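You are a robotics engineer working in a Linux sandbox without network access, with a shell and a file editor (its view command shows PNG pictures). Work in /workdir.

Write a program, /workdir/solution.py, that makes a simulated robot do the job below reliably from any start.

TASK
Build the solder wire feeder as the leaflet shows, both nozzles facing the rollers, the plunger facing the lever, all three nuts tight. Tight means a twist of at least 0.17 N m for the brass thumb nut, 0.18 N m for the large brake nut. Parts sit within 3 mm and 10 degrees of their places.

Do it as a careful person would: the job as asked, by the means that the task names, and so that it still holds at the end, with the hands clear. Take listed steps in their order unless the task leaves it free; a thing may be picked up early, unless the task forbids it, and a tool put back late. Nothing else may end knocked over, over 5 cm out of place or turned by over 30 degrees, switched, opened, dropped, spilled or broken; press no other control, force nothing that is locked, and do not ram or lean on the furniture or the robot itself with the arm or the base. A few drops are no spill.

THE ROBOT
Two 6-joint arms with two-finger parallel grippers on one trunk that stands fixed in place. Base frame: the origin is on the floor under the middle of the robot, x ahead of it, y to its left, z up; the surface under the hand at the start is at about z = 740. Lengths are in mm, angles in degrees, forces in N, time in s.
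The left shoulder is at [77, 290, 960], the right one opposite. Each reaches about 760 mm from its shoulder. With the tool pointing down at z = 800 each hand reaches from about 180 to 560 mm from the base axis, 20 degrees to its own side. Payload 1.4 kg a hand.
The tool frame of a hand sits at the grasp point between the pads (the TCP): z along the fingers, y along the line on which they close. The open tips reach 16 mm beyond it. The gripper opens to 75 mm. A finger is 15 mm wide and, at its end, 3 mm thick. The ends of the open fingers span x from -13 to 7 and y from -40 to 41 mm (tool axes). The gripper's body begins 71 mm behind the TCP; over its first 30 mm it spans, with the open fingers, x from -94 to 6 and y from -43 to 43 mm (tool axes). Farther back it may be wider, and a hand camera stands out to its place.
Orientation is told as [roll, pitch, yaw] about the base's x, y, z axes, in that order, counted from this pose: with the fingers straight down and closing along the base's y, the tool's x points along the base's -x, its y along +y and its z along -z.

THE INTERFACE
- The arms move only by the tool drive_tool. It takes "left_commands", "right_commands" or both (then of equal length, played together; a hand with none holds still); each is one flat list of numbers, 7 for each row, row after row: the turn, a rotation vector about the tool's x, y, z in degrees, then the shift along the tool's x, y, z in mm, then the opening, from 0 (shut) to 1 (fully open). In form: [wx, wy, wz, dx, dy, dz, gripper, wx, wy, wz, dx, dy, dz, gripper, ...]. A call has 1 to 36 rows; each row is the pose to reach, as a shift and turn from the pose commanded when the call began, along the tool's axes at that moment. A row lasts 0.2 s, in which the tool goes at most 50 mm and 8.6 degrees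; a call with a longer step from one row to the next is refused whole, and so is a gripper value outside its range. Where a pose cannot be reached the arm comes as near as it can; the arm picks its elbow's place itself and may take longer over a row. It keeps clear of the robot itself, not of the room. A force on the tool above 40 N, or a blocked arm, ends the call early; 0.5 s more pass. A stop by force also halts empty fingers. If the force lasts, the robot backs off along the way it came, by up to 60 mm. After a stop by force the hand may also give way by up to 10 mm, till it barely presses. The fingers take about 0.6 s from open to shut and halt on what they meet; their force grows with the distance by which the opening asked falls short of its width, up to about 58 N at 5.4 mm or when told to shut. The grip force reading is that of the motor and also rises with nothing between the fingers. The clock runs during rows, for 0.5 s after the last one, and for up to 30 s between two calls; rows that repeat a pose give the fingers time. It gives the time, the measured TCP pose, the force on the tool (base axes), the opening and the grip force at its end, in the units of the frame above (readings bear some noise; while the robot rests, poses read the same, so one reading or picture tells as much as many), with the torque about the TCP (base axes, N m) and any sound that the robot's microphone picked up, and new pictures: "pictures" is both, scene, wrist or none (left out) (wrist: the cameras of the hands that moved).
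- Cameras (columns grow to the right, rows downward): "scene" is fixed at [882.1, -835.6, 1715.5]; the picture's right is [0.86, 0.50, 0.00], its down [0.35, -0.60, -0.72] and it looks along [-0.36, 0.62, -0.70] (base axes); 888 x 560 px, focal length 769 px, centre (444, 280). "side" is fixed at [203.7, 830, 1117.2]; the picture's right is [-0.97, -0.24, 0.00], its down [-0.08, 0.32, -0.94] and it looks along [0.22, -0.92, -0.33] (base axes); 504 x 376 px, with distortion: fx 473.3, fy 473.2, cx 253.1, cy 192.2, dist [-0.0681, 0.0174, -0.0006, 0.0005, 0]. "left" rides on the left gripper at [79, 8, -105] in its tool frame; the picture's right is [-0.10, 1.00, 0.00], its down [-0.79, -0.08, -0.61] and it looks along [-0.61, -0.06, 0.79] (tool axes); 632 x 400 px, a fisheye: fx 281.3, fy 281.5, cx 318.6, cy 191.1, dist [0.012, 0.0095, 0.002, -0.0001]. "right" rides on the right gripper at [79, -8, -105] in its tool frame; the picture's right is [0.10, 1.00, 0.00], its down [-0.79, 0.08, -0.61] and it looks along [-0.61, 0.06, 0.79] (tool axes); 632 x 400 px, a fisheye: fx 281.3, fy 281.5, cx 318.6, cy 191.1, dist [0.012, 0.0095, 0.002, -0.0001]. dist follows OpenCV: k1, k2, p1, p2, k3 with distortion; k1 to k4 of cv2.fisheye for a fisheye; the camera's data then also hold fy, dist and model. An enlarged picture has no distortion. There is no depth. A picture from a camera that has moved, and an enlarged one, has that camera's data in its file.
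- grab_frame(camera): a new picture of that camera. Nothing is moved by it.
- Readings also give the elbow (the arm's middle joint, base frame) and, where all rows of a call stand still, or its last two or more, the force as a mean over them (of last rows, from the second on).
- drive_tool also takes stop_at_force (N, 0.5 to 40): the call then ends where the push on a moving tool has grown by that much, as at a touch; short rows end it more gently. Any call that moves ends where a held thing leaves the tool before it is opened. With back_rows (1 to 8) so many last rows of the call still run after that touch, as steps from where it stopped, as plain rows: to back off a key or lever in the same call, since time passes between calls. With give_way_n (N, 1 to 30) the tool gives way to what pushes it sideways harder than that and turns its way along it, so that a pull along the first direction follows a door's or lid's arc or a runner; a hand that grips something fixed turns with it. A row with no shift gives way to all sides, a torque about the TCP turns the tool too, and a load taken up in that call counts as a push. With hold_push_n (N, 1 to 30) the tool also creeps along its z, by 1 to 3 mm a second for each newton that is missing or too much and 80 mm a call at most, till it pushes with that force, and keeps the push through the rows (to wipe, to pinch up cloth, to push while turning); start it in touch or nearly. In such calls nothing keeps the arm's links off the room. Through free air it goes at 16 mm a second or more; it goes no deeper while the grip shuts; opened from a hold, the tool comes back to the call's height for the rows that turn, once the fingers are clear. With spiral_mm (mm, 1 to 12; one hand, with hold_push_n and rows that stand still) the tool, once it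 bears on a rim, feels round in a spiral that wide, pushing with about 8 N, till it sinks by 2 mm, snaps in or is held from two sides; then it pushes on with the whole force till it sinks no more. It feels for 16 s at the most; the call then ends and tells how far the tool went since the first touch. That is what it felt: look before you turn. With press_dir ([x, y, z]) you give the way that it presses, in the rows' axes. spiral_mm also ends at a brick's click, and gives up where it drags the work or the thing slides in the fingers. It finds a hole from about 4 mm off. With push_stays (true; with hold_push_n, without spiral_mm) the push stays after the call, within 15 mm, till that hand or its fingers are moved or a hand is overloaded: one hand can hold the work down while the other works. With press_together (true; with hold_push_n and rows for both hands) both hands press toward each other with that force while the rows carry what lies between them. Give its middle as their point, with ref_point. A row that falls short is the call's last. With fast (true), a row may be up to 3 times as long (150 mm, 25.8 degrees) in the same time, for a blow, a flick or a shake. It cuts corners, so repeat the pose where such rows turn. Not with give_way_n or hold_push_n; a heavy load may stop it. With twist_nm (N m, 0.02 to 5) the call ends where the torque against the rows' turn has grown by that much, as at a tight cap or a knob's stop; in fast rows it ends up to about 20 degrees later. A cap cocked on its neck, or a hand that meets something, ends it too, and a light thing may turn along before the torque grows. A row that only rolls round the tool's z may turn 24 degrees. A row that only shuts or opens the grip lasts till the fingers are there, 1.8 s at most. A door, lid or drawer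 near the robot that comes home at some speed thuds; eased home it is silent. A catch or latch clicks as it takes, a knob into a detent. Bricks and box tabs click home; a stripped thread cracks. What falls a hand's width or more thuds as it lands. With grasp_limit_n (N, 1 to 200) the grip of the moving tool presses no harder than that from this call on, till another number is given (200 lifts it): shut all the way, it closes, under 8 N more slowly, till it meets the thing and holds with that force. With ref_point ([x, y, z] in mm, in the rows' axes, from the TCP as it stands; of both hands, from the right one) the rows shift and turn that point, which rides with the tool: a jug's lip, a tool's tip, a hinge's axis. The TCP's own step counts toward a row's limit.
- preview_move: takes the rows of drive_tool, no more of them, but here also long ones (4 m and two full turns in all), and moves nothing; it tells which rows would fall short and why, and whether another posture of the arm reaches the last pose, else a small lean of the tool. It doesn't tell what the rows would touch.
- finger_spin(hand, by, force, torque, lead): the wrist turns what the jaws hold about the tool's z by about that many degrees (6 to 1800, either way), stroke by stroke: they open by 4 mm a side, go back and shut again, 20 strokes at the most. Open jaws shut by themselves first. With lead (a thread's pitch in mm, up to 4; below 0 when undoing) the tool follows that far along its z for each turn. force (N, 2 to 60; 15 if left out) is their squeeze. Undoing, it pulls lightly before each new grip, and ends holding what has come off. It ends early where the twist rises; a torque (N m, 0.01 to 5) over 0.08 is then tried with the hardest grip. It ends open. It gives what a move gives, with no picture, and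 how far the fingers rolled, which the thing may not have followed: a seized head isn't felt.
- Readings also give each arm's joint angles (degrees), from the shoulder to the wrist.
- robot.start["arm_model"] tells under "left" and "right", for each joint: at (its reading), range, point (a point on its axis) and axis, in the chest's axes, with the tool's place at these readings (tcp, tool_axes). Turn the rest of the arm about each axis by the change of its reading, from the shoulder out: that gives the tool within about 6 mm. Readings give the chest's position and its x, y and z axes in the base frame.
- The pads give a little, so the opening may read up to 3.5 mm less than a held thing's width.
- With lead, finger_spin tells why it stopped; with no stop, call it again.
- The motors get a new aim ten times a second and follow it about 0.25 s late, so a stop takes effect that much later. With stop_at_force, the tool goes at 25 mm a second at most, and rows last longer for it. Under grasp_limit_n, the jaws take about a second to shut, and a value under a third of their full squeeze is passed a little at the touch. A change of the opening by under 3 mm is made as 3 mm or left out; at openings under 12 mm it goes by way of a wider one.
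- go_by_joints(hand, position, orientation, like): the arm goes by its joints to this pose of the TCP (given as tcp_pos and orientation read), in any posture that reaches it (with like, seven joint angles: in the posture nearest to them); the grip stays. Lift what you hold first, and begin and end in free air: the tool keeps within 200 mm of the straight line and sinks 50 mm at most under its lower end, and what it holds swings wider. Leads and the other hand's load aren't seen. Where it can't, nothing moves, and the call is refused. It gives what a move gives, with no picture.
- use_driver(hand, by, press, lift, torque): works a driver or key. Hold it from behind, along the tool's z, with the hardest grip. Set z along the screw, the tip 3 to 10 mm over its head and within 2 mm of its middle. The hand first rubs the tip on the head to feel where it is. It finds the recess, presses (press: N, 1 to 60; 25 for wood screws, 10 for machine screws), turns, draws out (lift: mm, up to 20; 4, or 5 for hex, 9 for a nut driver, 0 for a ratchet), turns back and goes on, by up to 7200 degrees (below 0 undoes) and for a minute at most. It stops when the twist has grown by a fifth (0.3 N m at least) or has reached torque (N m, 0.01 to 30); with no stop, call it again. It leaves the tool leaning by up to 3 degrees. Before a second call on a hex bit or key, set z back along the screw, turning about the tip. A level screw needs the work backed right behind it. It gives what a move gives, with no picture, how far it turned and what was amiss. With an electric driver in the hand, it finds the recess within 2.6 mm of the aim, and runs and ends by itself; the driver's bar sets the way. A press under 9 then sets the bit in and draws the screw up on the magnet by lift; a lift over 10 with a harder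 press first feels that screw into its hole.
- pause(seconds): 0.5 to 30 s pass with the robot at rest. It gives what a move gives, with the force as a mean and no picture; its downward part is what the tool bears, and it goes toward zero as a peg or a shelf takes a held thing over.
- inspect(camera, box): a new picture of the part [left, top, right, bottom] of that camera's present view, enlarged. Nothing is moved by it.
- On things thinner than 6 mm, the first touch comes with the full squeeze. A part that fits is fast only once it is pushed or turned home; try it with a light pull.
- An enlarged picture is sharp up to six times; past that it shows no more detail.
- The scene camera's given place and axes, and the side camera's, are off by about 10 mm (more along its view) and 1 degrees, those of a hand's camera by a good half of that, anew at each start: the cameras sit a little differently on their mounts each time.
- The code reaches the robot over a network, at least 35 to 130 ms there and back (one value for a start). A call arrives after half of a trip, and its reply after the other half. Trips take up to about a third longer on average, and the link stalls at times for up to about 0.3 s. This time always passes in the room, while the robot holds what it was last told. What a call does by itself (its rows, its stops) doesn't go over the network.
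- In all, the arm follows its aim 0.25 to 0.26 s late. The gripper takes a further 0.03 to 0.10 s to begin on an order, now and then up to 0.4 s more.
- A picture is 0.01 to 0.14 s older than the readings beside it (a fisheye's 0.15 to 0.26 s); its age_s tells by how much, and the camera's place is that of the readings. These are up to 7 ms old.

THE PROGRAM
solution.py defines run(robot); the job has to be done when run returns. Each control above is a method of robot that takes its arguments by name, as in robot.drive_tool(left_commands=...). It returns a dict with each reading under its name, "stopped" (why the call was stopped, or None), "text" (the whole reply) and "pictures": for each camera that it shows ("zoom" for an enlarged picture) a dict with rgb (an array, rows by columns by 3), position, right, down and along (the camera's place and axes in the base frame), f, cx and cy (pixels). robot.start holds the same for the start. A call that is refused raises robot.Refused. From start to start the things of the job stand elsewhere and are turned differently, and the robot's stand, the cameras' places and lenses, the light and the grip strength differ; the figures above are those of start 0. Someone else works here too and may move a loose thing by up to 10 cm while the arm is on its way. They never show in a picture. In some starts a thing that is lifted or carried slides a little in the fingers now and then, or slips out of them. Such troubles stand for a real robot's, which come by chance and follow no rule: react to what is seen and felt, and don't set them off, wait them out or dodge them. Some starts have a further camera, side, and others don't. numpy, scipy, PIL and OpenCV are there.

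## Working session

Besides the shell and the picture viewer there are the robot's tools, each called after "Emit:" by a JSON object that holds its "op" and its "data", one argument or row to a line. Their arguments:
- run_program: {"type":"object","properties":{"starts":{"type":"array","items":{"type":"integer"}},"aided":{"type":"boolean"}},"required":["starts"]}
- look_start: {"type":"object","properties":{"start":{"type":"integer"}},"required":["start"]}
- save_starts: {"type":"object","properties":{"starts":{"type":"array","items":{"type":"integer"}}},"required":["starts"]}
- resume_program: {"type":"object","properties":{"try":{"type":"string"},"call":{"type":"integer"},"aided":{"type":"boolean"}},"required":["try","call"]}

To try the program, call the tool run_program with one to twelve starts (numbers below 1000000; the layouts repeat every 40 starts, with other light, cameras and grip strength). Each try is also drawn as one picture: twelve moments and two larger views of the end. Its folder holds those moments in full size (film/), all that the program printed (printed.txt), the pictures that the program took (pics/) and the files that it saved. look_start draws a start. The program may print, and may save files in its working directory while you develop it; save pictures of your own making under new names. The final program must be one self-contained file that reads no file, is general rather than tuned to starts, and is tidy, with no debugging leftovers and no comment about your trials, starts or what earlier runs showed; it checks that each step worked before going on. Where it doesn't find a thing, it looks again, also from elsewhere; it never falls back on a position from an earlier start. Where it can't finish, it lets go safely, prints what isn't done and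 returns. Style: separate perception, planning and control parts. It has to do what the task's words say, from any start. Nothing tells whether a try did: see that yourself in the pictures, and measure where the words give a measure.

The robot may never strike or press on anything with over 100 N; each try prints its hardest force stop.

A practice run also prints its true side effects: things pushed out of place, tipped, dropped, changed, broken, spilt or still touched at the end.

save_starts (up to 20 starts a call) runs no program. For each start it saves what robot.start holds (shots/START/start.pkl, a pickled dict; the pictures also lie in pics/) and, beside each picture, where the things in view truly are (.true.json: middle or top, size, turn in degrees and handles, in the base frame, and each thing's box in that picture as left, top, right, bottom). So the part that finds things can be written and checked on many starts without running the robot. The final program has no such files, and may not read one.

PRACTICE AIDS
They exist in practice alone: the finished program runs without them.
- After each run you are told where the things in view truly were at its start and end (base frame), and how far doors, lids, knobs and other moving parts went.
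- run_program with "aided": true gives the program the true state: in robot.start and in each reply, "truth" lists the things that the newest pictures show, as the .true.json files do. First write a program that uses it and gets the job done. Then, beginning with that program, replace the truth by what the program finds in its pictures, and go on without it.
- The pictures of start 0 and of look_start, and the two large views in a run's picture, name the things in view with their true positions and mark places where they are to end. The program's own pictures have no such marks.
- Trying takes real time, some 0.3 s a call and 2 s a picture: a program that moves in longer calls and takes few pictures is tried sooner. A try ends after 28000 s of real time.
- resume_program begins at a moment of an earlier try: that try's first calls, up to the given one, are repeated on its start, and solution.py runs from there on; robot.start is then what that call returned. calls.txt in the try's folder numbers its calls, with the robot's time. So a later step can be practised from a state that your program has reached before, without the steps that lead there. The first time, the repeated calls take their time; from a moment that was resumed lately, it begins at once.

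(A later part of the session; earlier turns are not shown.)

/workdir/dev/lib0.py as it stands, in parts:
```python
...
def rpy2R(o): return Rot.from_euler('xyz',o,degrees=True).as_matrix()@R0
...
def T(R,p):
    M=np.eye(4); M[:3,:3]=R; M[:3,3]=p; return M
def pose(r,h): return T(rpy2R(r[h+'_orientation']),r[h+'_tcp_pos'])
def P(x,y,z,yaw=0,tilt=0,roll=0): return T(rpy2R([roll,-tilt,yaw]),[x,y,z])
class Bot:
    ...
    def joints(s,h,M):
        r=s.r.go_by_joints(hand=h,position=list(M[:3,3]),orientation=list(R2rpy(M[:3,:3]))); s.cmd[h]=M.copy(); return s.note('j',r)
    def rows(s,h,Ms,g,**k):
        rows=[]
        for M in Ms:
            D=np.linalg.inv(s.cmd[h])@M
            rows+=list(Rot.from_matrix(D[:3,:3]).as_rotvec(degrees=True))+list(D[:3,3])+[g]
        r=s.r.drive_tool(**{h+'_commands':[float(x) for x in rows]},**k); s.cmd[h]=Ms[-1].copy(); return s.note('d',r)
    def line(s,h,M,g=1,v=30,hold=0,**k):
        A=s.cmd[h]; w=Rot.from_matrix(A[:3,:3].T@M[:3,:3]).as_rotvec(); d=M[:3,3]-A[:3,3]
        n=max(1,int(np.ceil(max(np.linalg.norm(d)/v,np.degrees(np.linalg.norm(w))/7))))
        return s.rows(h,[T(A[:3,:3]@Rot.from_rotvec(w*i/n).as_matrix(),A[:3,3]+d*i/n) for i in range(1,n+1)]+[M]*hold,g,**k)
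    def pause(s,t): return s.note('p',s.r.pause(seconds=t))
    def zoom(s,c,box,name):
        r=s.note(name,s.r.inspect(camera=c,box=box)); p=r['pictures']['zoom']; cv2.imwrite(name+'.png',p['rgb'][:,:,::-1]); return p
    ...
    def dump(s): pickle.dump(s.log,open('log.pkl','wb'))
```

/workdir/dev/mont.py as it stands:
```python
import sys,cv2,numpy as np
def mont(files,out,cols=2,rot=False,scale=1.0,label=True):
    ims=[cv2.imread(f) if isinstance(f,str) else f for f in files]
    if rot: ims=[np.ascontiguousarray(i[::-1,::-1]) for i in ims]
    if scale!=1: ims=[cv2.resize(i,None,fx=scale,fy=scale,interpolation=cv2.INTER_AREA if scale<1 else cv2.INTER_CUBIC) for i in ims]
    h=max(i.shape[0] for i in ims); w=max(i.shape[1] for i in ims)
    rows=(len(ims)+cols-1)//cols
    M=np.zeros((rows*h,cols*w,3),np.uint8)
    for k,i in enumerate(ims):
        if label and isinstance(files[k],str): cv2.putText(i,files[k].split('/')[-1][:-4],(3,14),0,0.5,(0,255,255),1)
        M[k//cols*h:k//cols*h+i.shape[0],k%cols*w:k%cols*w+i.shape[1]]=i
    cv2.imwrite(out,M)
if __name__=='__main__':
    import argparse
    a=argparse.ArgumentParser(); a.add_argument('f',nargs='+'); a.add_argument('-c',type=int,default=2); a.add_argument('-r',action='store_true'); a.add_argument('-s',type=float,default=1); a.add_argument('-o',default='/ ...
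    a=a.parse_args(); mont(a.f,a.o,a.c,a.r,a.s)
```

Emit:
{"op": "run_program", "data": {
  "starts": [0],
  "aided": true
}}

```text
start 0: the program ran to its end; ended at 37 s after 40 calls; force stops 0; side effects: none; picture: runs/007_start0/film.png
truly, at the start (base frame, mm): feeder housing middle [373.0, -12.0, 787.0], turned 158.0 degrees; drive roller middle [333.0, -257.0, 751.0], turned -82.0 degrees; pinch lever middle [452.0, -276.0, 756.0], turned -82.0 degrees; pinch roller middle [341.0, -316.0, 751.0], turned -82.0 degrees; spring block middle [465.0, -390.0, 754.0], turned -82.0 degrees; wire guide middle [396.0, -253.0, 755.0], turned 8.0 degrees; wire guide middle [405.0, -322.0, 755.0], turned 8.0 degrees; spacer sleeve middle [349.0, -375.0, 757.0], turned -82.0 degrees; spacer sleeve middle [355.0, -420.0, 757.0], turned -82.0 degrees; amber roller cover middle [564.0, -52.0, 754.0], turned -94.0 degrees; brake disc middle [450.0, 274.0, 748.0], turned -81.0 degrees; small solder spool middle [538.0, 357.0, 760.0], turned -81.0 degrees; pressure collar middle [461.0, 205.0, 749.0], turned -81.0 degrees; brass thumb nut middle [551.0, 275.0, 751.0], turned 99.0 degrees; brass thumb nut middle [561.0, 216.0, 751.0], turned 99.0 degrees; large brake nut middle [439.0, 343.0, 751.0], turned 99.0 degrees
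truly, at the end (base frame, mm): feeder housing middle [373.0, -12.0, 787.0], turned 158.0 degrees; drive roller middle [333.0, -257.0, 751.0], turned -82.0 degrees; pinch lever middle [452.0, -276.0, 756.0], turned -82.0 degrees; pinch roller middle [341.0, -316.0, 751.0], turned -82.0 degrees; spring block middle [465.0, -390.0, 754.0], turned -82.0 degrees; wire guide middle [396.0, -253.0, 755.0], turned 8.0 degrees; wire guide middle [405.0, -322.0, 755.0], turned 8.0 degrees; spacer sleeve middle [349.0, -375.0, 757.0], turned -82.0 degrees; spacer sleeve middle [355.0, -420.0, 757.0], turned -82.0 degrees; amber roller cover middle [564.0, -52.0, 754.0], turned -94.0 degrees; brake disc middle [450.0, 274.0, 748.0], turned -81.0 degrees; small solder spool middle [538.0, 357.0, 760.0], turned -81.0 degrees; pressure collar middle [461.0, 205.0, 749.0], turned -81.0 degrees; brass thumb nut middle [551.0, 275.0, 751.0], turned 99.0 degrees; brass thumb nut middle [561.0, 216.0, 751.0], turned 99.0 degrees; large brake nut middle [439.0, 343.0, 751.0], turned 99.0 degrees
 [-1.8 -2.5 -1.7] [-0.2  0.7 -0.1] F [4.0, 3.0, 0.0] [0.0, 0.02, -0.02] q [41.1, 48.5, 0.0, 54.5, 77.6, 89.7, 1.2] 75.1 None
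step1 1 0.61 t 21.6 err [-0.9 -1.4  0.3] [ 0.2  0.3 -0. ] F [-3.1, -3.6, -1.1] [0.03, 0.0, 0.02] q [41.2, 48.5, 0.0, 54.0, 77.6, 89.7, 1.2] 75.1 None
step1 1 0.61 t 22.4 err [-1.5 -0.7  0.6] [0.3 0.1 0.2] F [2.2, 0.4, 0.2] [0.0, 0.0, 0.0] q [41.4, 48.6, 0.0, 53.8, 77.6, 89.7, 1.2] 75.1 None
step1 -1 1.31 t 23.2 err [-1.5 -0.3  0.3] [0.2 0.2 0.1] F [2.7, 2.0, 1.2] [-0.03, 0.03, 0.03] q [41.4, 48.5, 0.0, 53.9, 77.5, 89.7, 1.2] 75.1 None
step1 -1 0.60 t 24.1 err [-2.5 -1.3 -1.7] [-0.1  0.6 -0. ] F [4.3, 2.5, 1.3] [0.0, 0.04, 0.01] q [41.3, 48.5, 0.0, 54.5, 77.5, 89.7, 1.2] 75.1 None
step1 -1 0.64 t 24.9 err [-2.3 -0.4 -1.6] [-0.1  0.6 -0. ] F [-1.3, -1.2, -1.2] [0.02, 0.04, 0.0] q [41.2, 48.5, 0.0, 54.5, 77.5, 89.7, 1.2] 75.1 None
step1 -1 0.63 t 25.6 err [-3.  -0.2 -2.5] [-0.2  0.7 -0. ] F [2.9, 3.1, -0.9] [0.04, 0.04, 0.0] q [41.2, 48.3, 0.0, 55.0, 77.3, 89.7, 1.2] 75.1 None
pause t 28.2 err [-2.8 -0.3 -2.2] [-0.2  0.7 -0. ] F [5.1, 4.2, 1.0] [0.02, 0.08, -0.03] q [41.2, 48.3, 0.0, 55.0, 77.3, 89.7, 1.2] 75.1 None
step2 1 1.16 t 29.1 err [-2.7 -0.3 -2.8] [-0.2  0.7 -0. ] F [0.8, 0.8, -2.1] [-0.02, 0.0, -0.03] q [41.2, 48.3, 0.0, 55.0, 77.3, 89.7, 1.2] 75.1 None
step2 1 0.50 t 29.9 err [-2.   0.3 -2.7] [ 0.   0.4 -0.1] F [0.7, 0.6, -1.5] [0.04, 0.01, -0.02] q [41.1, 48.3, 0.0, 54.7, 77.4, 89.7, 1.2] 75.1 None
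step2 1 0.47 t 30.7 err [-0.9  0.  -2.6] [ 0.2  0.3 -0.1] F [-0.5, 0.6, -1.3] [0.04, -0.03, -0.01] q [41.1, 48.2, 0.0, 54.5, 77.4, 89.7, 1.2] 75.1 None
step2 1 0.45 t 31.5 err [-0.9  0.  -3.4] [ 0.2  0.3 -0.1] F [0.0, 1.0, -1.6] [0.02, 0.04, -0.01] q [41.1, 48.2, 0.0, 54.4, 77.4, 89.7, 1.2] 75.1 None
step2 -1 0.62 t 32.3 err [-1.   0.4 -2.5] [ 0.2  0.3 -0.1] F [3.0, 3.2, 0.5] [-0.01, 0.02, -0.01] q [41.1, 48.2, 0.0, 54.4, 77.4, 89.7, 1.2] 75.1 None
step2 -1 0.61 t 33.1 err [-1.   0.4 -1.4] [ 0.2  0.3 -0.1] F [4.0, 3.3, 0.1] [0.01, -0.01, -0.03] q [41.1, 48.2, 0.0, 54.4, 77.4, 89.7, 1.2] 75.1 None
step2 -1 0.47 t 33.9 err [-1.3  0.4 -0.8] [ 0.2  0.3 -0.1] F [5.1, 3.8, 0.7] [0.05, 0.06, -0.05] q [41.1, 48.2, 0.0, 54.5, 77.3, 89.7, 1.2] 75.1 None
step2 -1 1.08 t 34.7 err [-1.3  0.7 -0.3] [ 0.2  0.3 -0.1] F [1.1, 0.4, 0.2] [0.0, 0.07, -0.01] q [41.1, 48.3, 0.0, 54.5, 77.3, 89.7, 1.2] 75.1 None
pause t 37.3 err [-1.2  0.7 -0.3] [ 0.1  0.2 -0.1] F [0.6, 0.9, -0.3] [0.01, 0.04, -0.04] q [41.1, 48.3, 0.0, 54.5, 77.3, 89.7, 1.2] 75.1 None
```

```bash
cd /workdir; head -24 runs/007_start0/printed.txt | cut -c1-260; python3 dev/mont.py runs/007_start0/w*.png runs/007_start0/f0.png -c 3
```

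```text
arrive t 3.0 err [2.3 3.7 0.2] [ 1.1 -0.6 -1.6] F [-2.7, -3.2, -0.7] [0.02, -0.01, -0.05] q [40.9, 47.9, 0.0, 54.8, 76.1, 89.6, 2.6] 75.1 None
pause t 4.1 err [0.6 1.  0.9] [ 0.5 -0.1 -0.4] F [0.6, 1.1, 0.7] [0.04, 0.02, -0.03] q [41.0, 48.1, 0.0, 54.5, 77.0, 89.7, 1.4] 75.1 None
pause t 5.2 err [0.6 1.  0.8] [ 0.5 -0.1 -0.4] F [0.9, 1.1, 1.4] [0.0, 0.01, -0.07] q [41.0, 48.1, 0.0, 54.5, 77.0, 89.7, 1.4] 75.1 None
pause t 6.3 err [0.5 0.9 0.7] [ 0.5 -0.1 -0.4] F [0.8, 1.5, 0.8] [0.02, 0.03, -0.03] q [41.0, 48.1, 0.0, 54.5, 77.0, 89.7, 1.4] 75.1 None
pause t 7.4 err [0.5 0.9 0.7] [ 0.5 -0.1 -0.4] F [0.5, 0.7, 1.2] [0.01, 0.0, -0.03] q [41.0, 48.1, 0.0, 54.5, 77.0, 89.7, 1.4] 75.1 None
pause t 8.5 err [0.4 0.9 0.7] [ 0.5 -0.1 -0.4] F [-0.3, 0.0, 0.5] [0.04, 0.0, -0.02] q [41.0, 48.1, 0.0, 54.5, 77.0, 89.7, 1.4] 75.1 None
pause t 9.6 err [0.4 0.9 0.6] [ 0.4 -0.  -0.4] F [0.5, 0.7, 0.6] [0.04, 0.0, -0.04] q [41.0, 48.1, 0.0, 54.5, 77.0, 89.7, 1.4] 75.1 None
[0, 0, 632, 400] 147.3 315.8 315.8 (632, 632, 3) 1.525097370147705 dict_keys(['stopped', 'text', '0.52 times; it has an f, cx and cy of its own', 'truth', 'pictures'])
[118, 0, 518, 400] 290.9 317.3 295.2 (632, 632, 3) 1.5525507926940918 dict_keys(['stopped', 'text', '1.03 times; it has an f, cx and cy of its own', 'truth', 'pictures'])
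[118, 0, 518, 250] 304.0 317.3 428.1 (632, 632, 3) 1.330085039138794 dict_keys(['stopped', 'text', '1.08 times; it has an f, cx and cy of its own', 'truth', 'pictures'])
[168, 20, 468, 320] 466.4 317.4 368.8 (632, 632, 3) 1.3089146614074707 dict_keys(['stopped', 'text', '1.66 times; it has an f, cx and cy of its own', 'truth', 'pictures'])
step0 1 0.63 t 11.0 err [-0.3  1.2  0.7] [ 0.5 -0.1 -0.4] F [-4.6, -5.4, -1.3] [0.03, 0.02, -0.08] q [41.0, 48.2, 0.0, 54.4, 77.0, 89.7, 1.4] 75.1 None
step0 1 1.00 t 11.8 err [-0.5  1.4  0.9] [ 0.6 -0.2 -0.4] F [-5.8, -4.0, -0.2] [0.05, 0.01, -0.03] q [40.9, 48.2, 0.0, 54.2, 77.0, 89.7, 1.3] 75.1 None
step0 1 0.53 t 12.6 err [0.1 1.9 1.1] [ 0.7 -0.3 -0.4] F [-5.6, -4.5, -0.3] [0.0, -0.03, -0.02] q [40.9, 48.5, 0.0, 53.7, 77.1, 89.7, 1.3] 75.1 None
step0 1 0.47 t 13.4 err [0.5 2.3 1. ] [ 0.6 -0.3 -0.4] F [-4.7, -4.3, -1.1] [0.03, -0.03, -0.02] q [40.8, 49.0, 0.0, 52.8, 77.6, 89.7, 1.2] 75.1 None
step0 -1 0.63 t 14.2 err [0.1 1.9 0.6] [ 0.5 -0.1 -0.3] F [1.5, 1.5, 1.2] [0.05, 0.02, -0.02] q [40.9, 49.0, 0.0, 53.0, 77.7, 89.7, 1.2] 75.1 None
step0 -1 0.64 t 15.0 err [ 0.3  1.2 -0.5] [ 0.3  0.1 -0.3] F [2.8, 1.9, 0.2] [0.05, 0.04, 0.03] q [40.9, 49.0, 0.0, 53.3, 77.7, 89.7, 1.2] 75.1 None
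step0 -1 0.64 t 15.8 err [-0.8  0.1 -2.2] [-0.   0.5 -0.3] F [5.5, 4.2, -0.2] [-0.01, 0.02, -0.03] q [40.9, 48.9, 0.0, 53.9, 77.7, 89.7, 1.2] 75.1 None
step0 -1 0.63 t 16.6 err [-1.7 -0.7 -1.9] [-0.2  0.7 -0.2] F [4.6, 3.6, 0.3] [-0.01, 0.04, 0.0] q [41.0, 48.5, 0.0, 54.5, 77.6, 89.7, 1.2] 75.1 None
pause t 19.2 err [-1.7 -0.6 -1.8] [-0.2  0.7 -0.2] F [4.3, 3.3, -0.1] [0.0, 0.02, 0.01] q [41.0, 48.5, 0.0, 54.5, 77.6, 89.7, 1.2] 75.1 None
step1 1 0.46 t 20.0 err [-1.8 -1.5 -1.7] [-0.2  0.7 -0.1] F [3.4, 2.5, 0.9] [-0.03, 0.05, -0.02] q [41.1, 48.5, 0.0, 54.5, 77.6, 89.7, 1.2] 75.1 None
step1 1 0.61 t 20.8 err [-1.8 -2.5 -1.7] [-0.2  0.7 -0.1] F [4.0, 3.0, 0.0] [0.0, 0.02, -0.02] q [41.1, 48.5, 0.0, 54.5, 77.6, 89.7, 1.2] 75.1 None
step1 1 0.61 t 21.6 err [-0.9 -1.4  0.3] [ 0.2  0.3 -0. ] F [-3.1, -3.6, -1.1] [0.03, 0.0, 0.02] q [41.2, 48.5, 0.0, 54.0, 77.6, 89.7, 1.2] 75.1 None
step1 1 0.61 t 22.4 err [-1.5 -0.7  0.6] [0.3 0.1 0.2] F [2.2, 0.4, 0.2] [0.0, 0.0, 0.0] q [41.4, 48.6, 0.0, 53.8, 77.6, 89.7, 1.2] 75.1 None
```

View /workdir/dev/m.png

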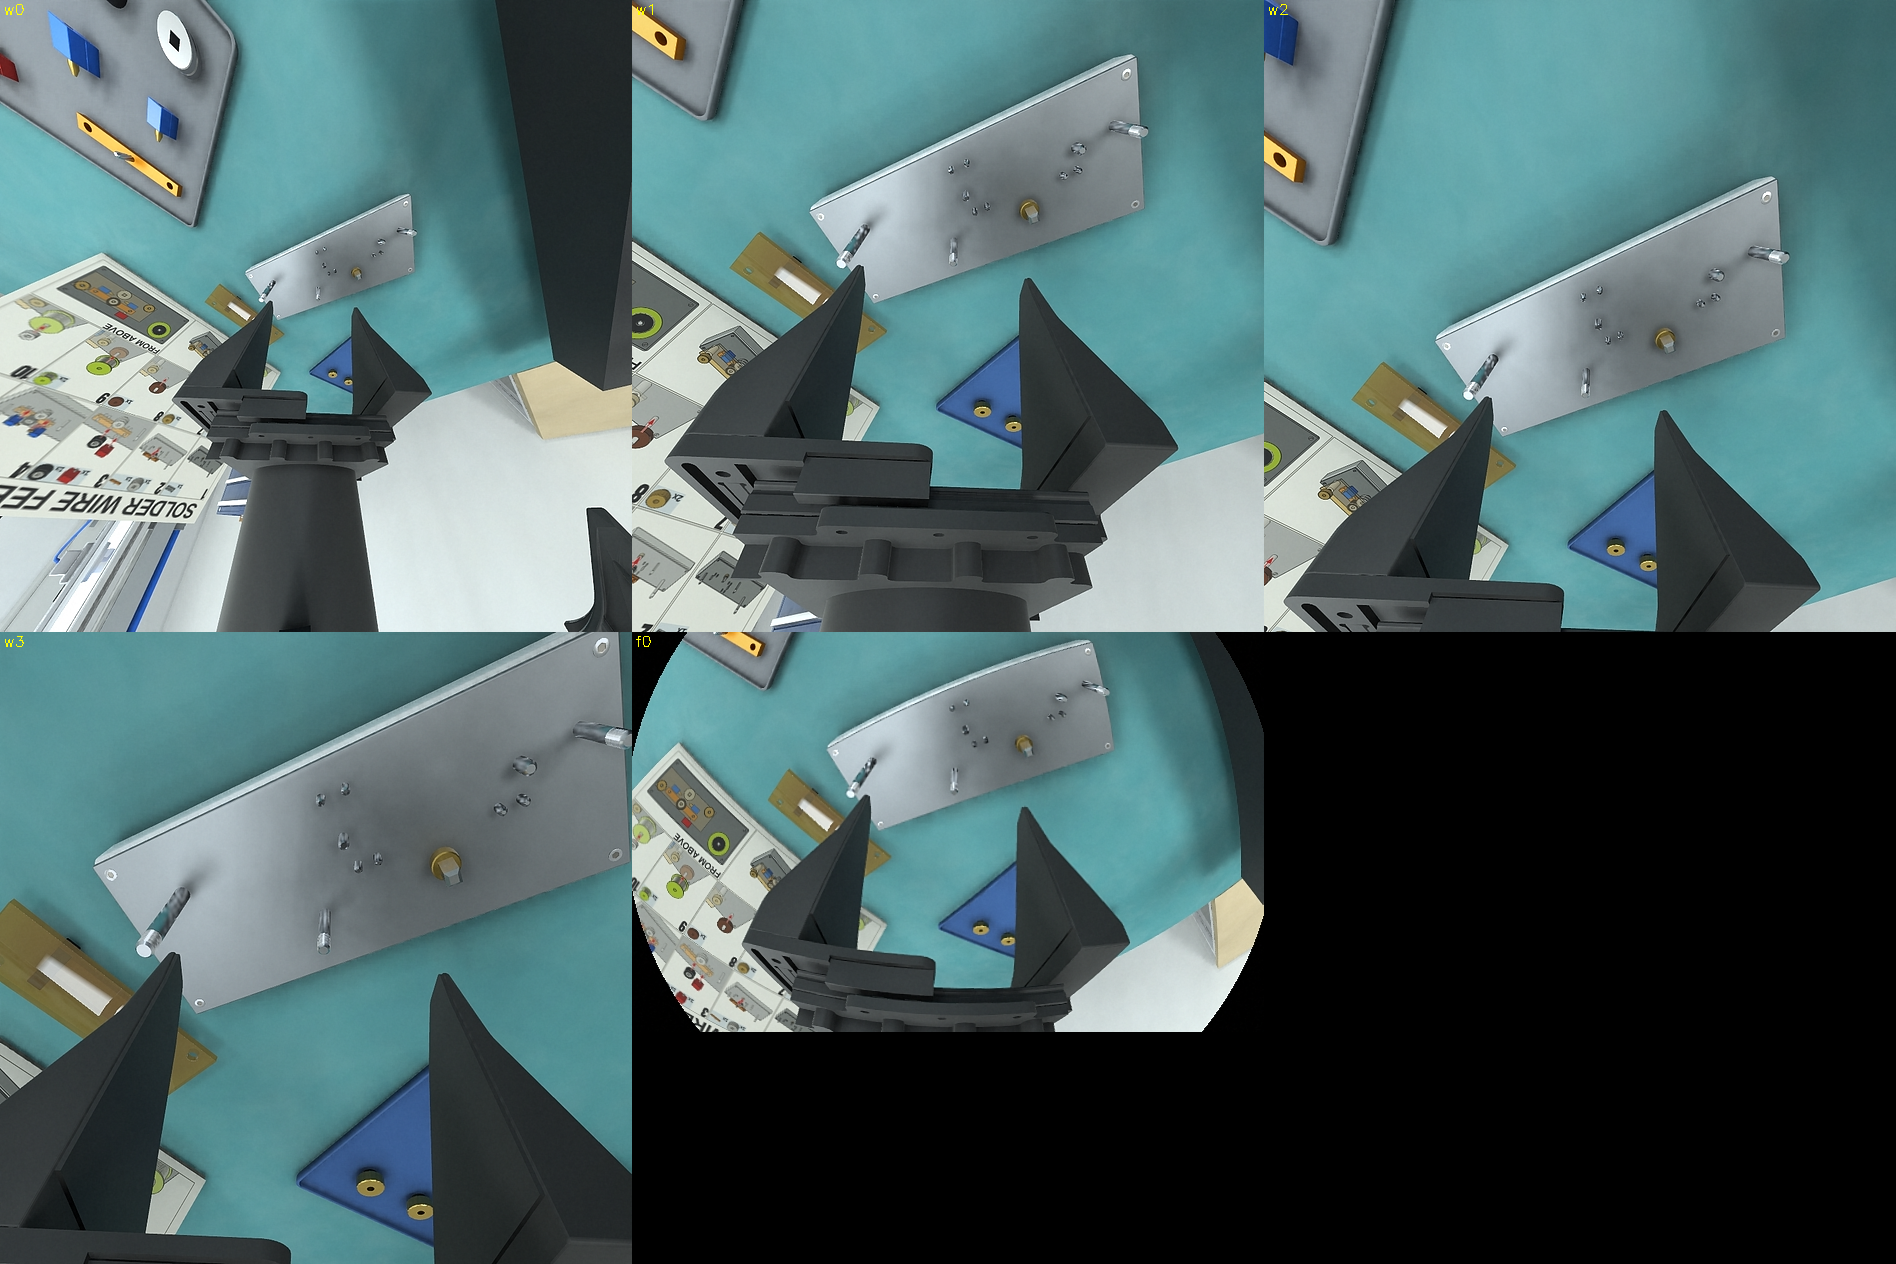

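```bash
cd /workdir; cat > dev/kfit.py <<'E'
import pickle,numpy as np,sys
sys.path.insert(0,'dev')
from lib0 import *
from scipy.optimize import least_squares
def rot(a,d): return Rot.from_rotvec(np.array(a,float)*np.radians(d)).as_matrix()
def fk(q,s,g):
    r0,l1,l2a,l2b,l3,l4,off,bx,by,bz=g
    q1,q2,_,q3,q4,q5,q6=q
    R=rot([0,0,1],-s*q1); p=np.array([bx,s*by,bz])+R@[r0,0,0]
    R=R@rot([0,1,0],q2); p=p+R@[0,0,l1]
    R=R@rot([0,1,0],q3); p=p+R@[-l2b,0,l2a]
    R=R@rot([0,1,0],q4); p=p+R@[0,0,l3]
    R=R@rot([1,0,0],-s*(q5-90))@rot([0,0,1],-s*q6); p=p+R@[off,0,l4]
    return T(R,p)
D=[]
for i in range(40):
    st=pickle.load(open(f'shots/{i}/start.pkl','rb'))
    for h,s in(('left',1),('right',-1)):
        m=st['arm_model'][h]; D.append((m['at'],s,T(np.array(m['tool_axes']).T,np.array(m['tcp'])+[0,0,960])))
        if i<3: print(np.linalg.inv(pose(st,h))@np.r_[st['pictures'][h]['position'],1], (pose(st,h)[:3,:3].T@np.c_[st['pictures'][h]['right'],st['pictures'][h]['down'],st['pictures'][h]['along']]).T.round(3).tolist(), [st['pictures'][h][k] for k in('f','cx','cy')])
D.append(([33.7, 36.8, 0.0, 43.9, 50.3, 115.7, 21.8],-1,T(rpy2R([1.6, -53.8, -0.8]),[555.8, -38.0, 1088.1])))
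def res(g): return np.concatenate([fk(q,s,g)[:3,3]-M[:3,3] for q,s,M in D])
g0=np.array([20,264,245,60,74,166.7,44,60,300,960.])
r=least_squares(lambda g:np.r_[res(g),0.03*(g-g0)],g0); print(r.x.round(2),res(r.x).std(),abs(res(r.x)).max(),res(r.x)[-3:])
print(np.array([Rot.from_matrix(fk(q,s,r.x)[:3,:3].T@M[:3,:3]).as_rotvec(degrees=True) for q,s,M in D]).std(0))
E
python3 dev/kfit.py
```

```text
[  79.8630856     7.49545635 -104.10089189    1.        ] [[-0.098, 0.995, 0.001], [-0.787, -0.077, -0.612], [-0.609, -0.061, 0.791]] [281.3, 318.6, 191.1]
[  79.42531498   -6.98298983 -104.97103026    1.        ] [[0.098, 0.995, 0.001], [-0.787, 0.078, -0.612], [-0.609, 0.059, 0.791]] [281.3, 318.6, 191.1]
[  79.24768453    8.2243803  -104.25806475    1.        ] [[-0.097, 0.995, 0.001], [-0.786, -0.077, -0.613], [-0.61, -0.06, 0.79]] [281.3, 318.6, 191.1]
[  78.72450083   -7.68870324 -104.87224042    1.        ] [[0.097, 0.995, 0.001], [-0.786, 0.077, -0.613], [-0.61, 0.059, 0.79]] [281.3, 318.6, 191.1]
[  79.39527259    7.23054897 -104.43485937    1.        ] [[-0.098, 0.995, -0.001], [-0.787, -0.078, -0.612], [-0.609, -0.059, 0.791]] [281.3, 318.6, 191.1]
[  80.03086335   -7.6608756  -104.86597111    1.        ] [[0.098, 0.995, -0.0], [-0.787, 0.077, -0.612], [-0.609, 0.06, 0.791]] [281.3, 318.6, 191.1]
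[ 20.01 263.99 245.    59.96  74.73 165.8   43.75  59.76 300.   960.28] 0.0317972696275975 0.07484927191796942 [-0.000489   -0.00531511  0.00254957]
[0.00375859 0.00760592 0.00452925]
```

```bash
cd /workdir; cat >> dev/lib0.py <<'E'
SIDE={'left':1,'right':-1}
def rx(d): c,s=np.cos(np.radians(d)),np.sin(np.radians(d)); return np.array([[1,0,0],[0,c,-s],[0,s,c]])
def ry(d): c,s=np.cos(np.radians(d)),np.sin(np.radians(d)); return np.array([[c,0,s],[0,1,0],[-s,0,c]])
def rz(d): c,s=np.cos(np.radians(d)),np.sin(np.radians(d)); return np.array([[c,-s,0],[s,c,0],[0,0,1]])
def fk(h,q):
    s=SIDE[h]
    R=rz(-s*q[0]); p=np.array([59.76,s*300,960.28])+R@[20,0,0]
    R=R@ry(q[1]); p=p+R@[0,0,264]
    R=R@ry(q[2]); p=p+R@[-60,0,245]
    R=R@ry(q[3]); p=p+R@[0,0,74.73]
    R=R@rx(-s*(q[4]-90))@rz(-s*q[5]); p=p+R@[43.75,0,165.8]
    return T(R,p)
def ik(h,M):
    s=SIDE[h]; R=M[:3,:3]; W=M[:3,3]-R@[43.75,0,165.8]-[59.76,s*300,960.28]
    az=np.degrees(np.arctan2(W[1],W[0])); L=rz(-az)@R
    pitch=np.degrees(np.arctan2(L[0,2],L[2,2]))%360
    K=ry(-pitch)@L
    a=np.degrees(np.arctan2(-K[1,2],K[2,2])); c=np.degrees(np.arctan2(-K[0,1],K[0,0]))
    r=np.hypot(W[0],W[1])-20-74.73*np.sin(np.radians(pitch)); z=W[2]-74.73*np.cos(np.radians(pitch))
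    l2=np.hypot(245,60); e=np.arccos(np.clip((r*r+z*z-264**2-l2**2)/(2*264*l2),-1,1))
    q1=np.degrees(np.arctan2(r,z)-np.arctan2(l2*np.sin(e),264+l2*np.cos(e))); q2=np.degrees(e+np.arctan2(60,245))
    return np.array([-s*az,q1,q2,pitch-q1-q2,90-s*a,-s*c])
def qread(r,h): return np.delete(np.array(r[h+'_joint angles']),2)
E
cat > solution.py <<'E'
import sys; sys.path.insert(0,'/workdir/dev')
from lib0 import *
def run(robot):
    b=Bot(robot); h='right'
    try:
        b.joints('left',P(300,330,1000))
        b.line(h,P(380,-20,870,yaw=40,tilt=10)); b.pause(1)
        q=ik(h,b.cmd[h])
        st=np.array([.06,.08,-.14,.2,.2,.2])
        for k,sg in enumerate([1]*10+[-1]*16+[1]*14):
            q=q+sg*st; b.rows(h,[fk(h,q)]*3,1)
            if k%2==1: b.zoom(h,[148,0,488,250],f's{k:02d}')
        for k in range(6):
            q=q+st*[3,-5,2,-1,1,4][k]
            A=np.array([.5,.6,-1.2,1.5,1.5,1.5])
            seq=[fk(h,q+A*(-1)**i*(1-i/10)) for i in range(10) for _ in range(1 if k<3 else 2)]+[fk(h,q)]*2
            b.rows(h,seq,1); b.zoom(h,[148,0,488,250],f'd{k:02d}')
    finally: b.dump()
E
```

```text
(no output)
```

Emit:
{"op": "run_program", "data": {
  "starts": [0]
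}}

```text
start 0: the program ran to its end; ended at 80 s after 75 calls; force stops 0; side effects: none; picture: runs/008_start0/film.png
truly, at the start (base frame, mm): feeder housing middle [373.0, -12.0, 787.0], turned 158.0 degrees; drive roller middle [333.0, -257.0, 751.0], turned -82.0 degrees; pinch lever middle [452.0, -276.0, 756.0], turned -82.0 degrees; pinch roller middle [341.0, -316.0, 751.0], turned -82.0 degrees; spring block middle [465.0, -390.0, 754.0], turned -82.0 degrees; wire guide middle [396.0, -253.0, 755.0], turned 8.0 degrees; wire guide middle [405.0, -322.0, 755.0], turned 8.0 degrees; spacer sleeve middle [349.0, -375.0, 757.0], turned -82.0 degrees; spacer sleeve middle [355.0, -420.0, 757.0], turned -82.0 degrees; amber roller cover middle [564.0, -52.0, 754.0], turned -94.0 degrees; brake disc middle [450.0, 274.0, 748.0], turned -81.0 degrees; small solder spool middle [538.0, 357.0, 760.0], turned -81.0 degrees; pressure collar middle [461.0, 205.0, 749.0], turned -81.0 degrees; brass thumb nut middle [551.0, 275.0, 751.0], turned 99.0 degrees; brass thumb nut middle [561.0, 216.0, 751.0], turned 99.0 degrees; large brake nut middle [439.0, 343.0, 751.0], turned 99.0 degrees
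truly, at the end (base frame, mm): feeder housing middle [373.0, -12.0, 787.0], turned 158.0 degrees; drive roller middle [333.0, -257.0, 751.0], turned -82.0 degrees; pinch lever middle [452.0, -276.0, 756.0], turned -82.0 degrees; pinch roller middle [341.0, -316.0, 751.0], turned -82.0 degrees; spring block middle [465.0, -390.0, 754.0], turned -82.0 degrees; wire guide middle [396.0, -253.0, 755.0], turned 8.0 degrees; wire guide middle [405.0, -322.0, 755.0], turned 8.0 degrees; spacer sleeve middle [349.0, -375.0, 757.0], turned -82.0 degrees; spacer sleeve middle [355.0, -420.0, 757.0], turned -82.0 degrees; amber roller cover middle [564.0, -52.0, 754.0], turned -94.0 degrees; brake disc middle [450.0, 274.0, 748.0], turned -81.0 degrees; small solder spool middle [538.0, 357.0, 760.0], turned -81.0 degrees; pressure collar middle [461.0, 205.0, 749.0], turned -81.0 degrees; brass thumb nut middle [551.0, 275.0, 751.0], turned 99.0 degrees; brass thumb nut middle [561.0, 216.0, 751.0], turned 99.0 degrees; large brake nut middle [439.0, 343.0, 751.0], turned 99.0 degrees
```

```bash
cd /workdir; python3 -c "import matplotlib" ; cat > dev/plot.py <<'E'
import cv2,numpy as np
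COL=[(200,0,0),(0,0,220),(0,150,0),(0,140,220),(160,0,160),(90,90,90)]
def panel(series,title='',w=600,h=260):
    im=np.full((h,w,3),255,np.uint8)
    series=[(np.arange(len(s)),np.array(s,float)) if not isinstance(s,tuple) else (np.array(s[0],float),np.array(s[1],float)) for s in series]
    xs=np.concatenate([s[0] for s in series]); ys=np.concatenate([s[1] for s in series])
    x0,x1,y0,y1=np.nanmin(xs),np.nanmax(xs)+1e-9,np.nanmin(ys),np.nanmax(ys)+1e-9
    for k in range(5):
        y=y0+(y1-y0)*k/4; v=int(h-20-(h-40)*k/4); cv2.line(im,(50,v),(w,v),(220,220,220)); cv2.putText(im,f'{y:.2f}',(0,v+4),0,.4,(0,0,0))
        x=x0+(x1-x0)*k/4; cv2.putText(im,f'{x:.1f}',(int(40+(w-80)*k/4),h-4),0,.4,(0,0,0))
    for (x,y),c in zip(series,COL*3):
        ok=np.isfinite(y); p=np.c_[50+(x-x0)/(x1-x0)*(w-60),h-20-(y-y0)/(y1-y0)*(h-40)][ok].astype(np.int32)
        cv2.polylines(im,[p],False,c,1,cv2.LINE_AA)
        for a in p: cv2.circle(im,tuple(int(v) for v in a),2,c,-1)
    cv2.putText(im,title,(60,14),0,.5,(0,0,0)); return im
def grid(ps,cols=2,out='/workdir/dev/m.png'):
    while len(ps)%cols: ps.append(ps[0]*0+255)
    cv2.imwrite(out,np.vstack([np.hstack(ps[i:i+cols]) for i in range(0,len(ps),cols)]))
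E
cat > dev/a1.py <<'E'
import sys; sys.path.insert(0,'dev')
from lib0 import *; from plot import *
L=pickle.load(open('runs/008_start0/log.pkl','rb')); h='right'
D=[(ik(h,c[h]),ik(h,pose(r,h)),qread(r,h)) for tag,c,r,l in L if tag in('d','p')][1:]
D=np.array(D); D-=D[0,0]
grid([panel([D[:,0,j],D[:,1,j],D[:,1,j]-D[:,0,j]],f'j{j}') for j in range(6)])
print((D[-6:,1]-D[-6:,0]).round(2))
E
python3 dev/a1.py
```

```text
[[-0.05 -0.03  0.26 -0.06 -0.03 -0.1 ]
 [ 0.06 -0.04  0.22 -0.06  0.21  0.21]
 [-0.04 -0.01 -0.2  -0.03  0.06  0.12]
 [-0.    0.21 -0.25  0.12 -0.1   0.01]
 [-0.   -0.06  0.09 -0.07  0.03 -0.04]
 [ 0.01  0.02 -0.42  0.06 -0.05  0.01]]Traceback (most recent call last):
  File "<string>", line 1, in <module>
    import matplotlib
ModuleNotFoundError: No module named 'matplotlib'
```

View /workdir/dev/m.png

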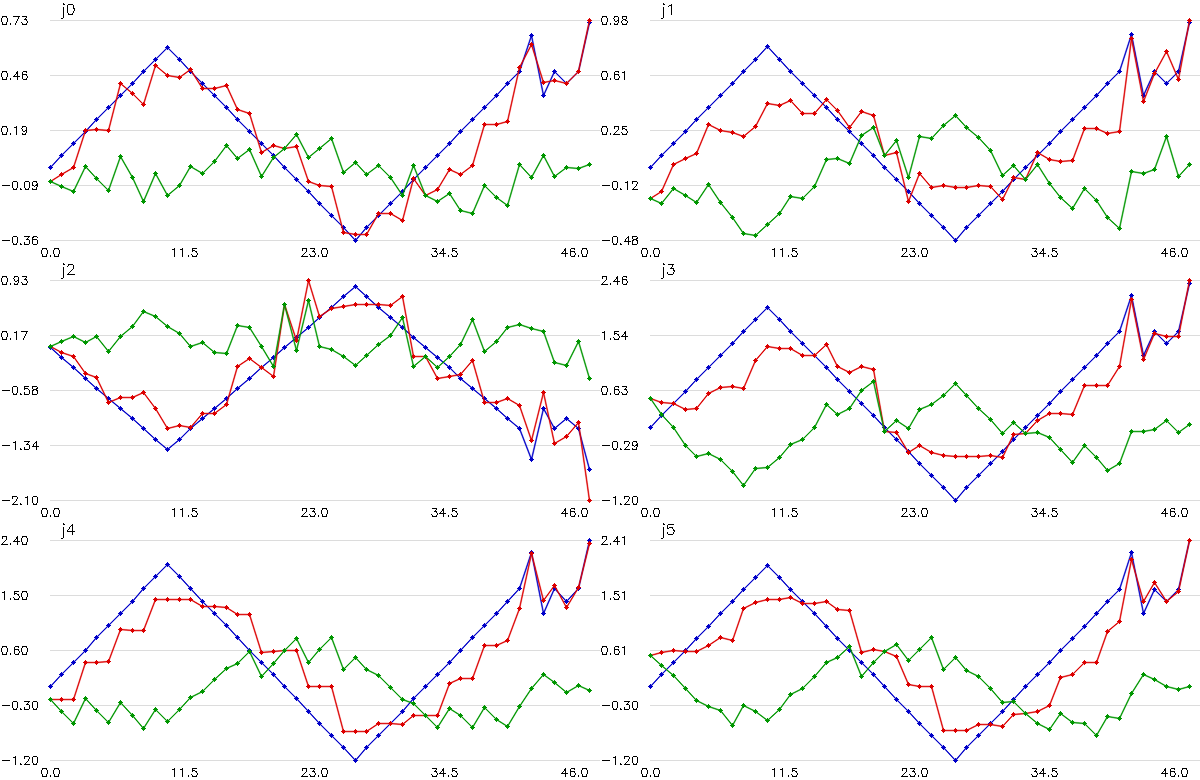

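```bash
cd /workdir; cat >> dev/lib0.py <<'E'
def jac(h,q):
    M=fk(h,q); J=np.zeros((6,6))
    for j in range(6):
        d=np.array(q,float); d[j]+=.01; N=fk(h,d)
        J[:3,j]=(N[:3,3]-M[:3,3])/.01; J[3:,j]=Rot.from_matrix(N[:3,:3]@M[:3,:3].T).as_rotvec(degrees=True)/.01
    return J
def tau(r,h):
    J=jac(h,qread(r,h)); return J[:3].T@np.array(r[h+'_contact_force'])*57.3/1000+J[3:].T@np.array(r[h+'_ft_torque'])
E
cat > dev/a1.py <<'E'
import sys; sys.path.insert(0,'dev')
from lib0 import *; from plot import *
L=pickle.load(open('runs/008_start0/log.pkl','rb')); h='right'
E=[(c[h],r) for tag,c,r,l in L if tag in('d','p')][1:]
D=np.array([(ik(h,c),ik(h,pose(r,h)),tau(r,h)) for c,r in E])
D[:,:2]-=D[0,0]
kp=np.radians([80,80,80,10,10,10])
ps=[panel([D[:,0,j],D[:,1,j],-D[:,2,j]],f'j{j} cmd,meas,torque') for j in range(6)]
ps.append(panel(list(np.array([c[:3,3]-E[0][0][:3,3] for c,r in E]).T),'cmd xyz'))
ps.append(panel(list(np.array([pose(r,h)[:3,3]-c[:3,3] for c,r in E]).T),'err xyz'))
grid(ps); print(E[5][1]['text'])
E
python3 dev/a1.py
```

```text
t: 11.1
left_tcp_pos: [301.4, 330.7, 999.4]
left_orientation: [0.3, -0.2, 0.4]
left_contact_force: [1.8, -0.3, 0.7]
left_mean force: [1.78, -0.24, 0.29]
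left_ft_torque: [0.03, -0.01, -0.02]
left_opening: 75.1
left_finger_force: 0.0
left_joint angles: [-6.1, 3.1, 0.0, 97.0, 79.7, 90.2, -5.7]
left_elbow: [94.0, 304.1, 1224.1]
right_tcp_pos: [380.3, -18.8, 871.2]
right_orientation: [-0.3, -9.9, 39.5]
right_contact_force: [-3.8, -3.3, -0.1]
right_mean force: [-3.89, -3.93, -0.38]
right_ft_torque: [0.06, -0.03, 0.04]
right_opening: 75.1
right_finger_force: 0.1
right_joint angles: [41.3, 37.7, 0.0, 78.2, 54.1, 90.6, 1.8]
right_elbow: [195.9, -180.0, 1169.0]
right joints allow a turn about the tool's z of: [120.0, -120.0]
chest position: [-0.1, -0.0, 959.9]
chest axes: [[1.0, 0.0, 0.0], [0.0, 1.0, 0.0], [0.0, 0.0, 1.0]]
```

View /workdir/dev/m.png

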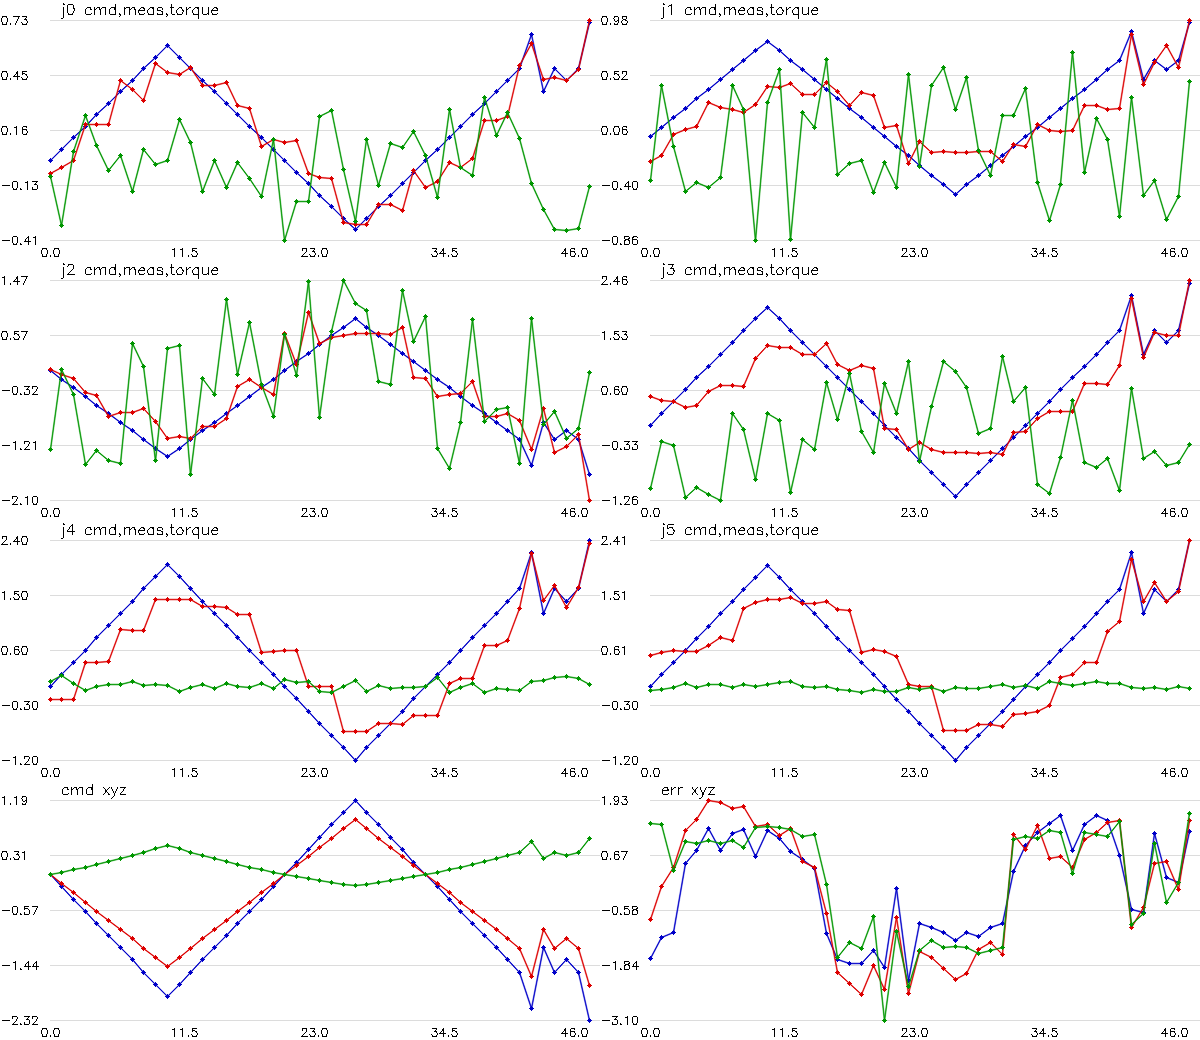

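```bash
cd /workdir; cat > solution.py <<'E'
import sys; sys.path.insert(0,'/workdir/dev')
from lib0 import *
def run(robot):
    b=Bot(robot); h='right'
    out=open('o.txt','w')
    def show(tag):
        M=pose(b.last,h); C=b.cmd[h]
        print(tag.ljust(14),'e',' '.join(f'{x:5.1f}' for x in M[:3,3]-C[:3,3]),'| dq',' '.join(f'{x:5.2f}' for x in ik(h,M)-ik(h,C)),'| tau',' '.join(f'{x:5.2f}' for x in tau(b.last,h)[:4]),'| F',b.last[h+'_contact_force'],file=out)
    def sh(M,d): N=M.copy(); N[:3,3]+=d; return N
    try:
        b.joints('left',P(300,330,1000))
        M=P(400,-300,860,yaw=0,tilt=10)
        b.line(h,M); b.pause(1); show('arr')
        for i in range(3): b.rows(h,[M]*2,1); show('zero')
        q=ik(h,M)
        for j in range(5):
            for d in (1.5,.3,.3,.3,-.3,-.3,-.3,-1.5):
                q[j]+=d; b.rows(h,[fk(h,q)]*4,1); show(f'j{j} {d}')
        for k,d in enumerate([(0,0),(0,0),(0,0),(.3,.3),(.6,.6),(.9,-.3)]):
            N=sh(M,[d[0],d[1],0])
            b.rows(h,[sh(N,[0,0,z]) for z in (8,16,16,12,8,4,0,0,0)],1); show(f'rep {d}')
        for k in range(10):
            N=sh(N,[0,0,-2]); b.rows(h,[N]*3,1); show('down2')
        for k in range(4):
            b.line(h,sh(b.cmd[h],[0,0,-6]),v=.6); show('slow6')
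        for k in range(4):
            b.line(h,sh(b.cmd[h],[0,0,6]),v=.6); show('slowup6')
    finally: b.dump()
E
```

```text
(no output)
```

Emit:
{"op": "run_program", "data": {
  "starts": [0]
}}

```text
start 0: the program ran to its end; ended at 112 s after 70 calls; force stops 0; side effects: none; picture: runs/009_start0/film.png
truly, at the start (base frame, mm): feeder housing middle [373.0, -12.0, 787.0], turned 158.0 degrees; drive roller middle [333.0, -257.0, 751.0], turned -82.0 degrees; pinch lever middle [452.0, -276.0, 756.0], turned -82.0 degrees; pinch roller middle [341.0, -316.0, 751.0], turned -82.0 degrees; spring block middle [465.0, -390.0, 754.0], turned -82.0 degrees; wire guide middle [396.0, -253.0, 755.0], turned 8.0 degrees; wire guide middle [405.0, -322.0, 755.0], turned 8.0 degrees; spacer sleeve middle [349.0, -375.0, 757.0], turned -82.0 degrees; spacer sleeve middle [355.0, -420.0, 757.0], turned -82.0 degrees; amber roller cover middle [564.0, -52.0, 754.0], turned -94.0 degrees; brake disc middle [450.0, 274.0, 748.0], turned -81.0 degrees; small solder spool middle [538.0, 357.0, 760.0], turned -81.0 degrees; pressure collar middle [461.0, 205.0, 749.0], turned -81.0 degrees; brass thumb nut middle [551.0, 275.0, 751.0], turned 99.0 degrees; brass thumb nut middle [561.0, 216.0, 751.0], turned 99.0 degrees; large brake nut middle [439.0, 343.0, 751.0], turned 99.0 degrees
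truly, at the end (base frame, mm): feeder housing middle [373.0, -12.0, 787.0], turned 158.0 degrees; drive roller middle [333.0, -257.0, 751.0], turned -82.0 degrees; pinch lever middle [452.0, -276.0, 756.0], turned -82.0 degrees; pinch roller middle [341.0, -316.0, 751.0], turned -82.0 degrees; spring block middle [465.0, -390.0, 754.0], turned -82.0 degrees; wire guide middle [396.0, -253.0, 755.0], turned 8.0 degrees; wire guide middle [420.0, -393.0, 755.0], turned -21.0 degrees; spacer sleeve middle [349.0, -375.0, 757.0], turned -82.0 degrees; spacer sleeve middle [355.0, -420.0, 757.0], turned -82.0 degrees; amber roller cover middle [564.0, -52.0, 754.0], turned -94.0 degrees; brake disc middle [450.0, 274.0, 748.0], turned -81.0 degrees; small solder spool middle [538.0, 357.0, 760.0], turned -81.0 degrees; pressure collar middle [461.0, 205.0, 749.0], turned -81.0 degrees; brass thumb nut middle [551.0, 275.0, 751.0], turned 99.0 degrees; brass thumb nut middle [561.0, 216.0, 751.0], turned 99.0 degrees; large brake nut middle [439.0, 343.0, 751.0], turned 99.0 degrees
```

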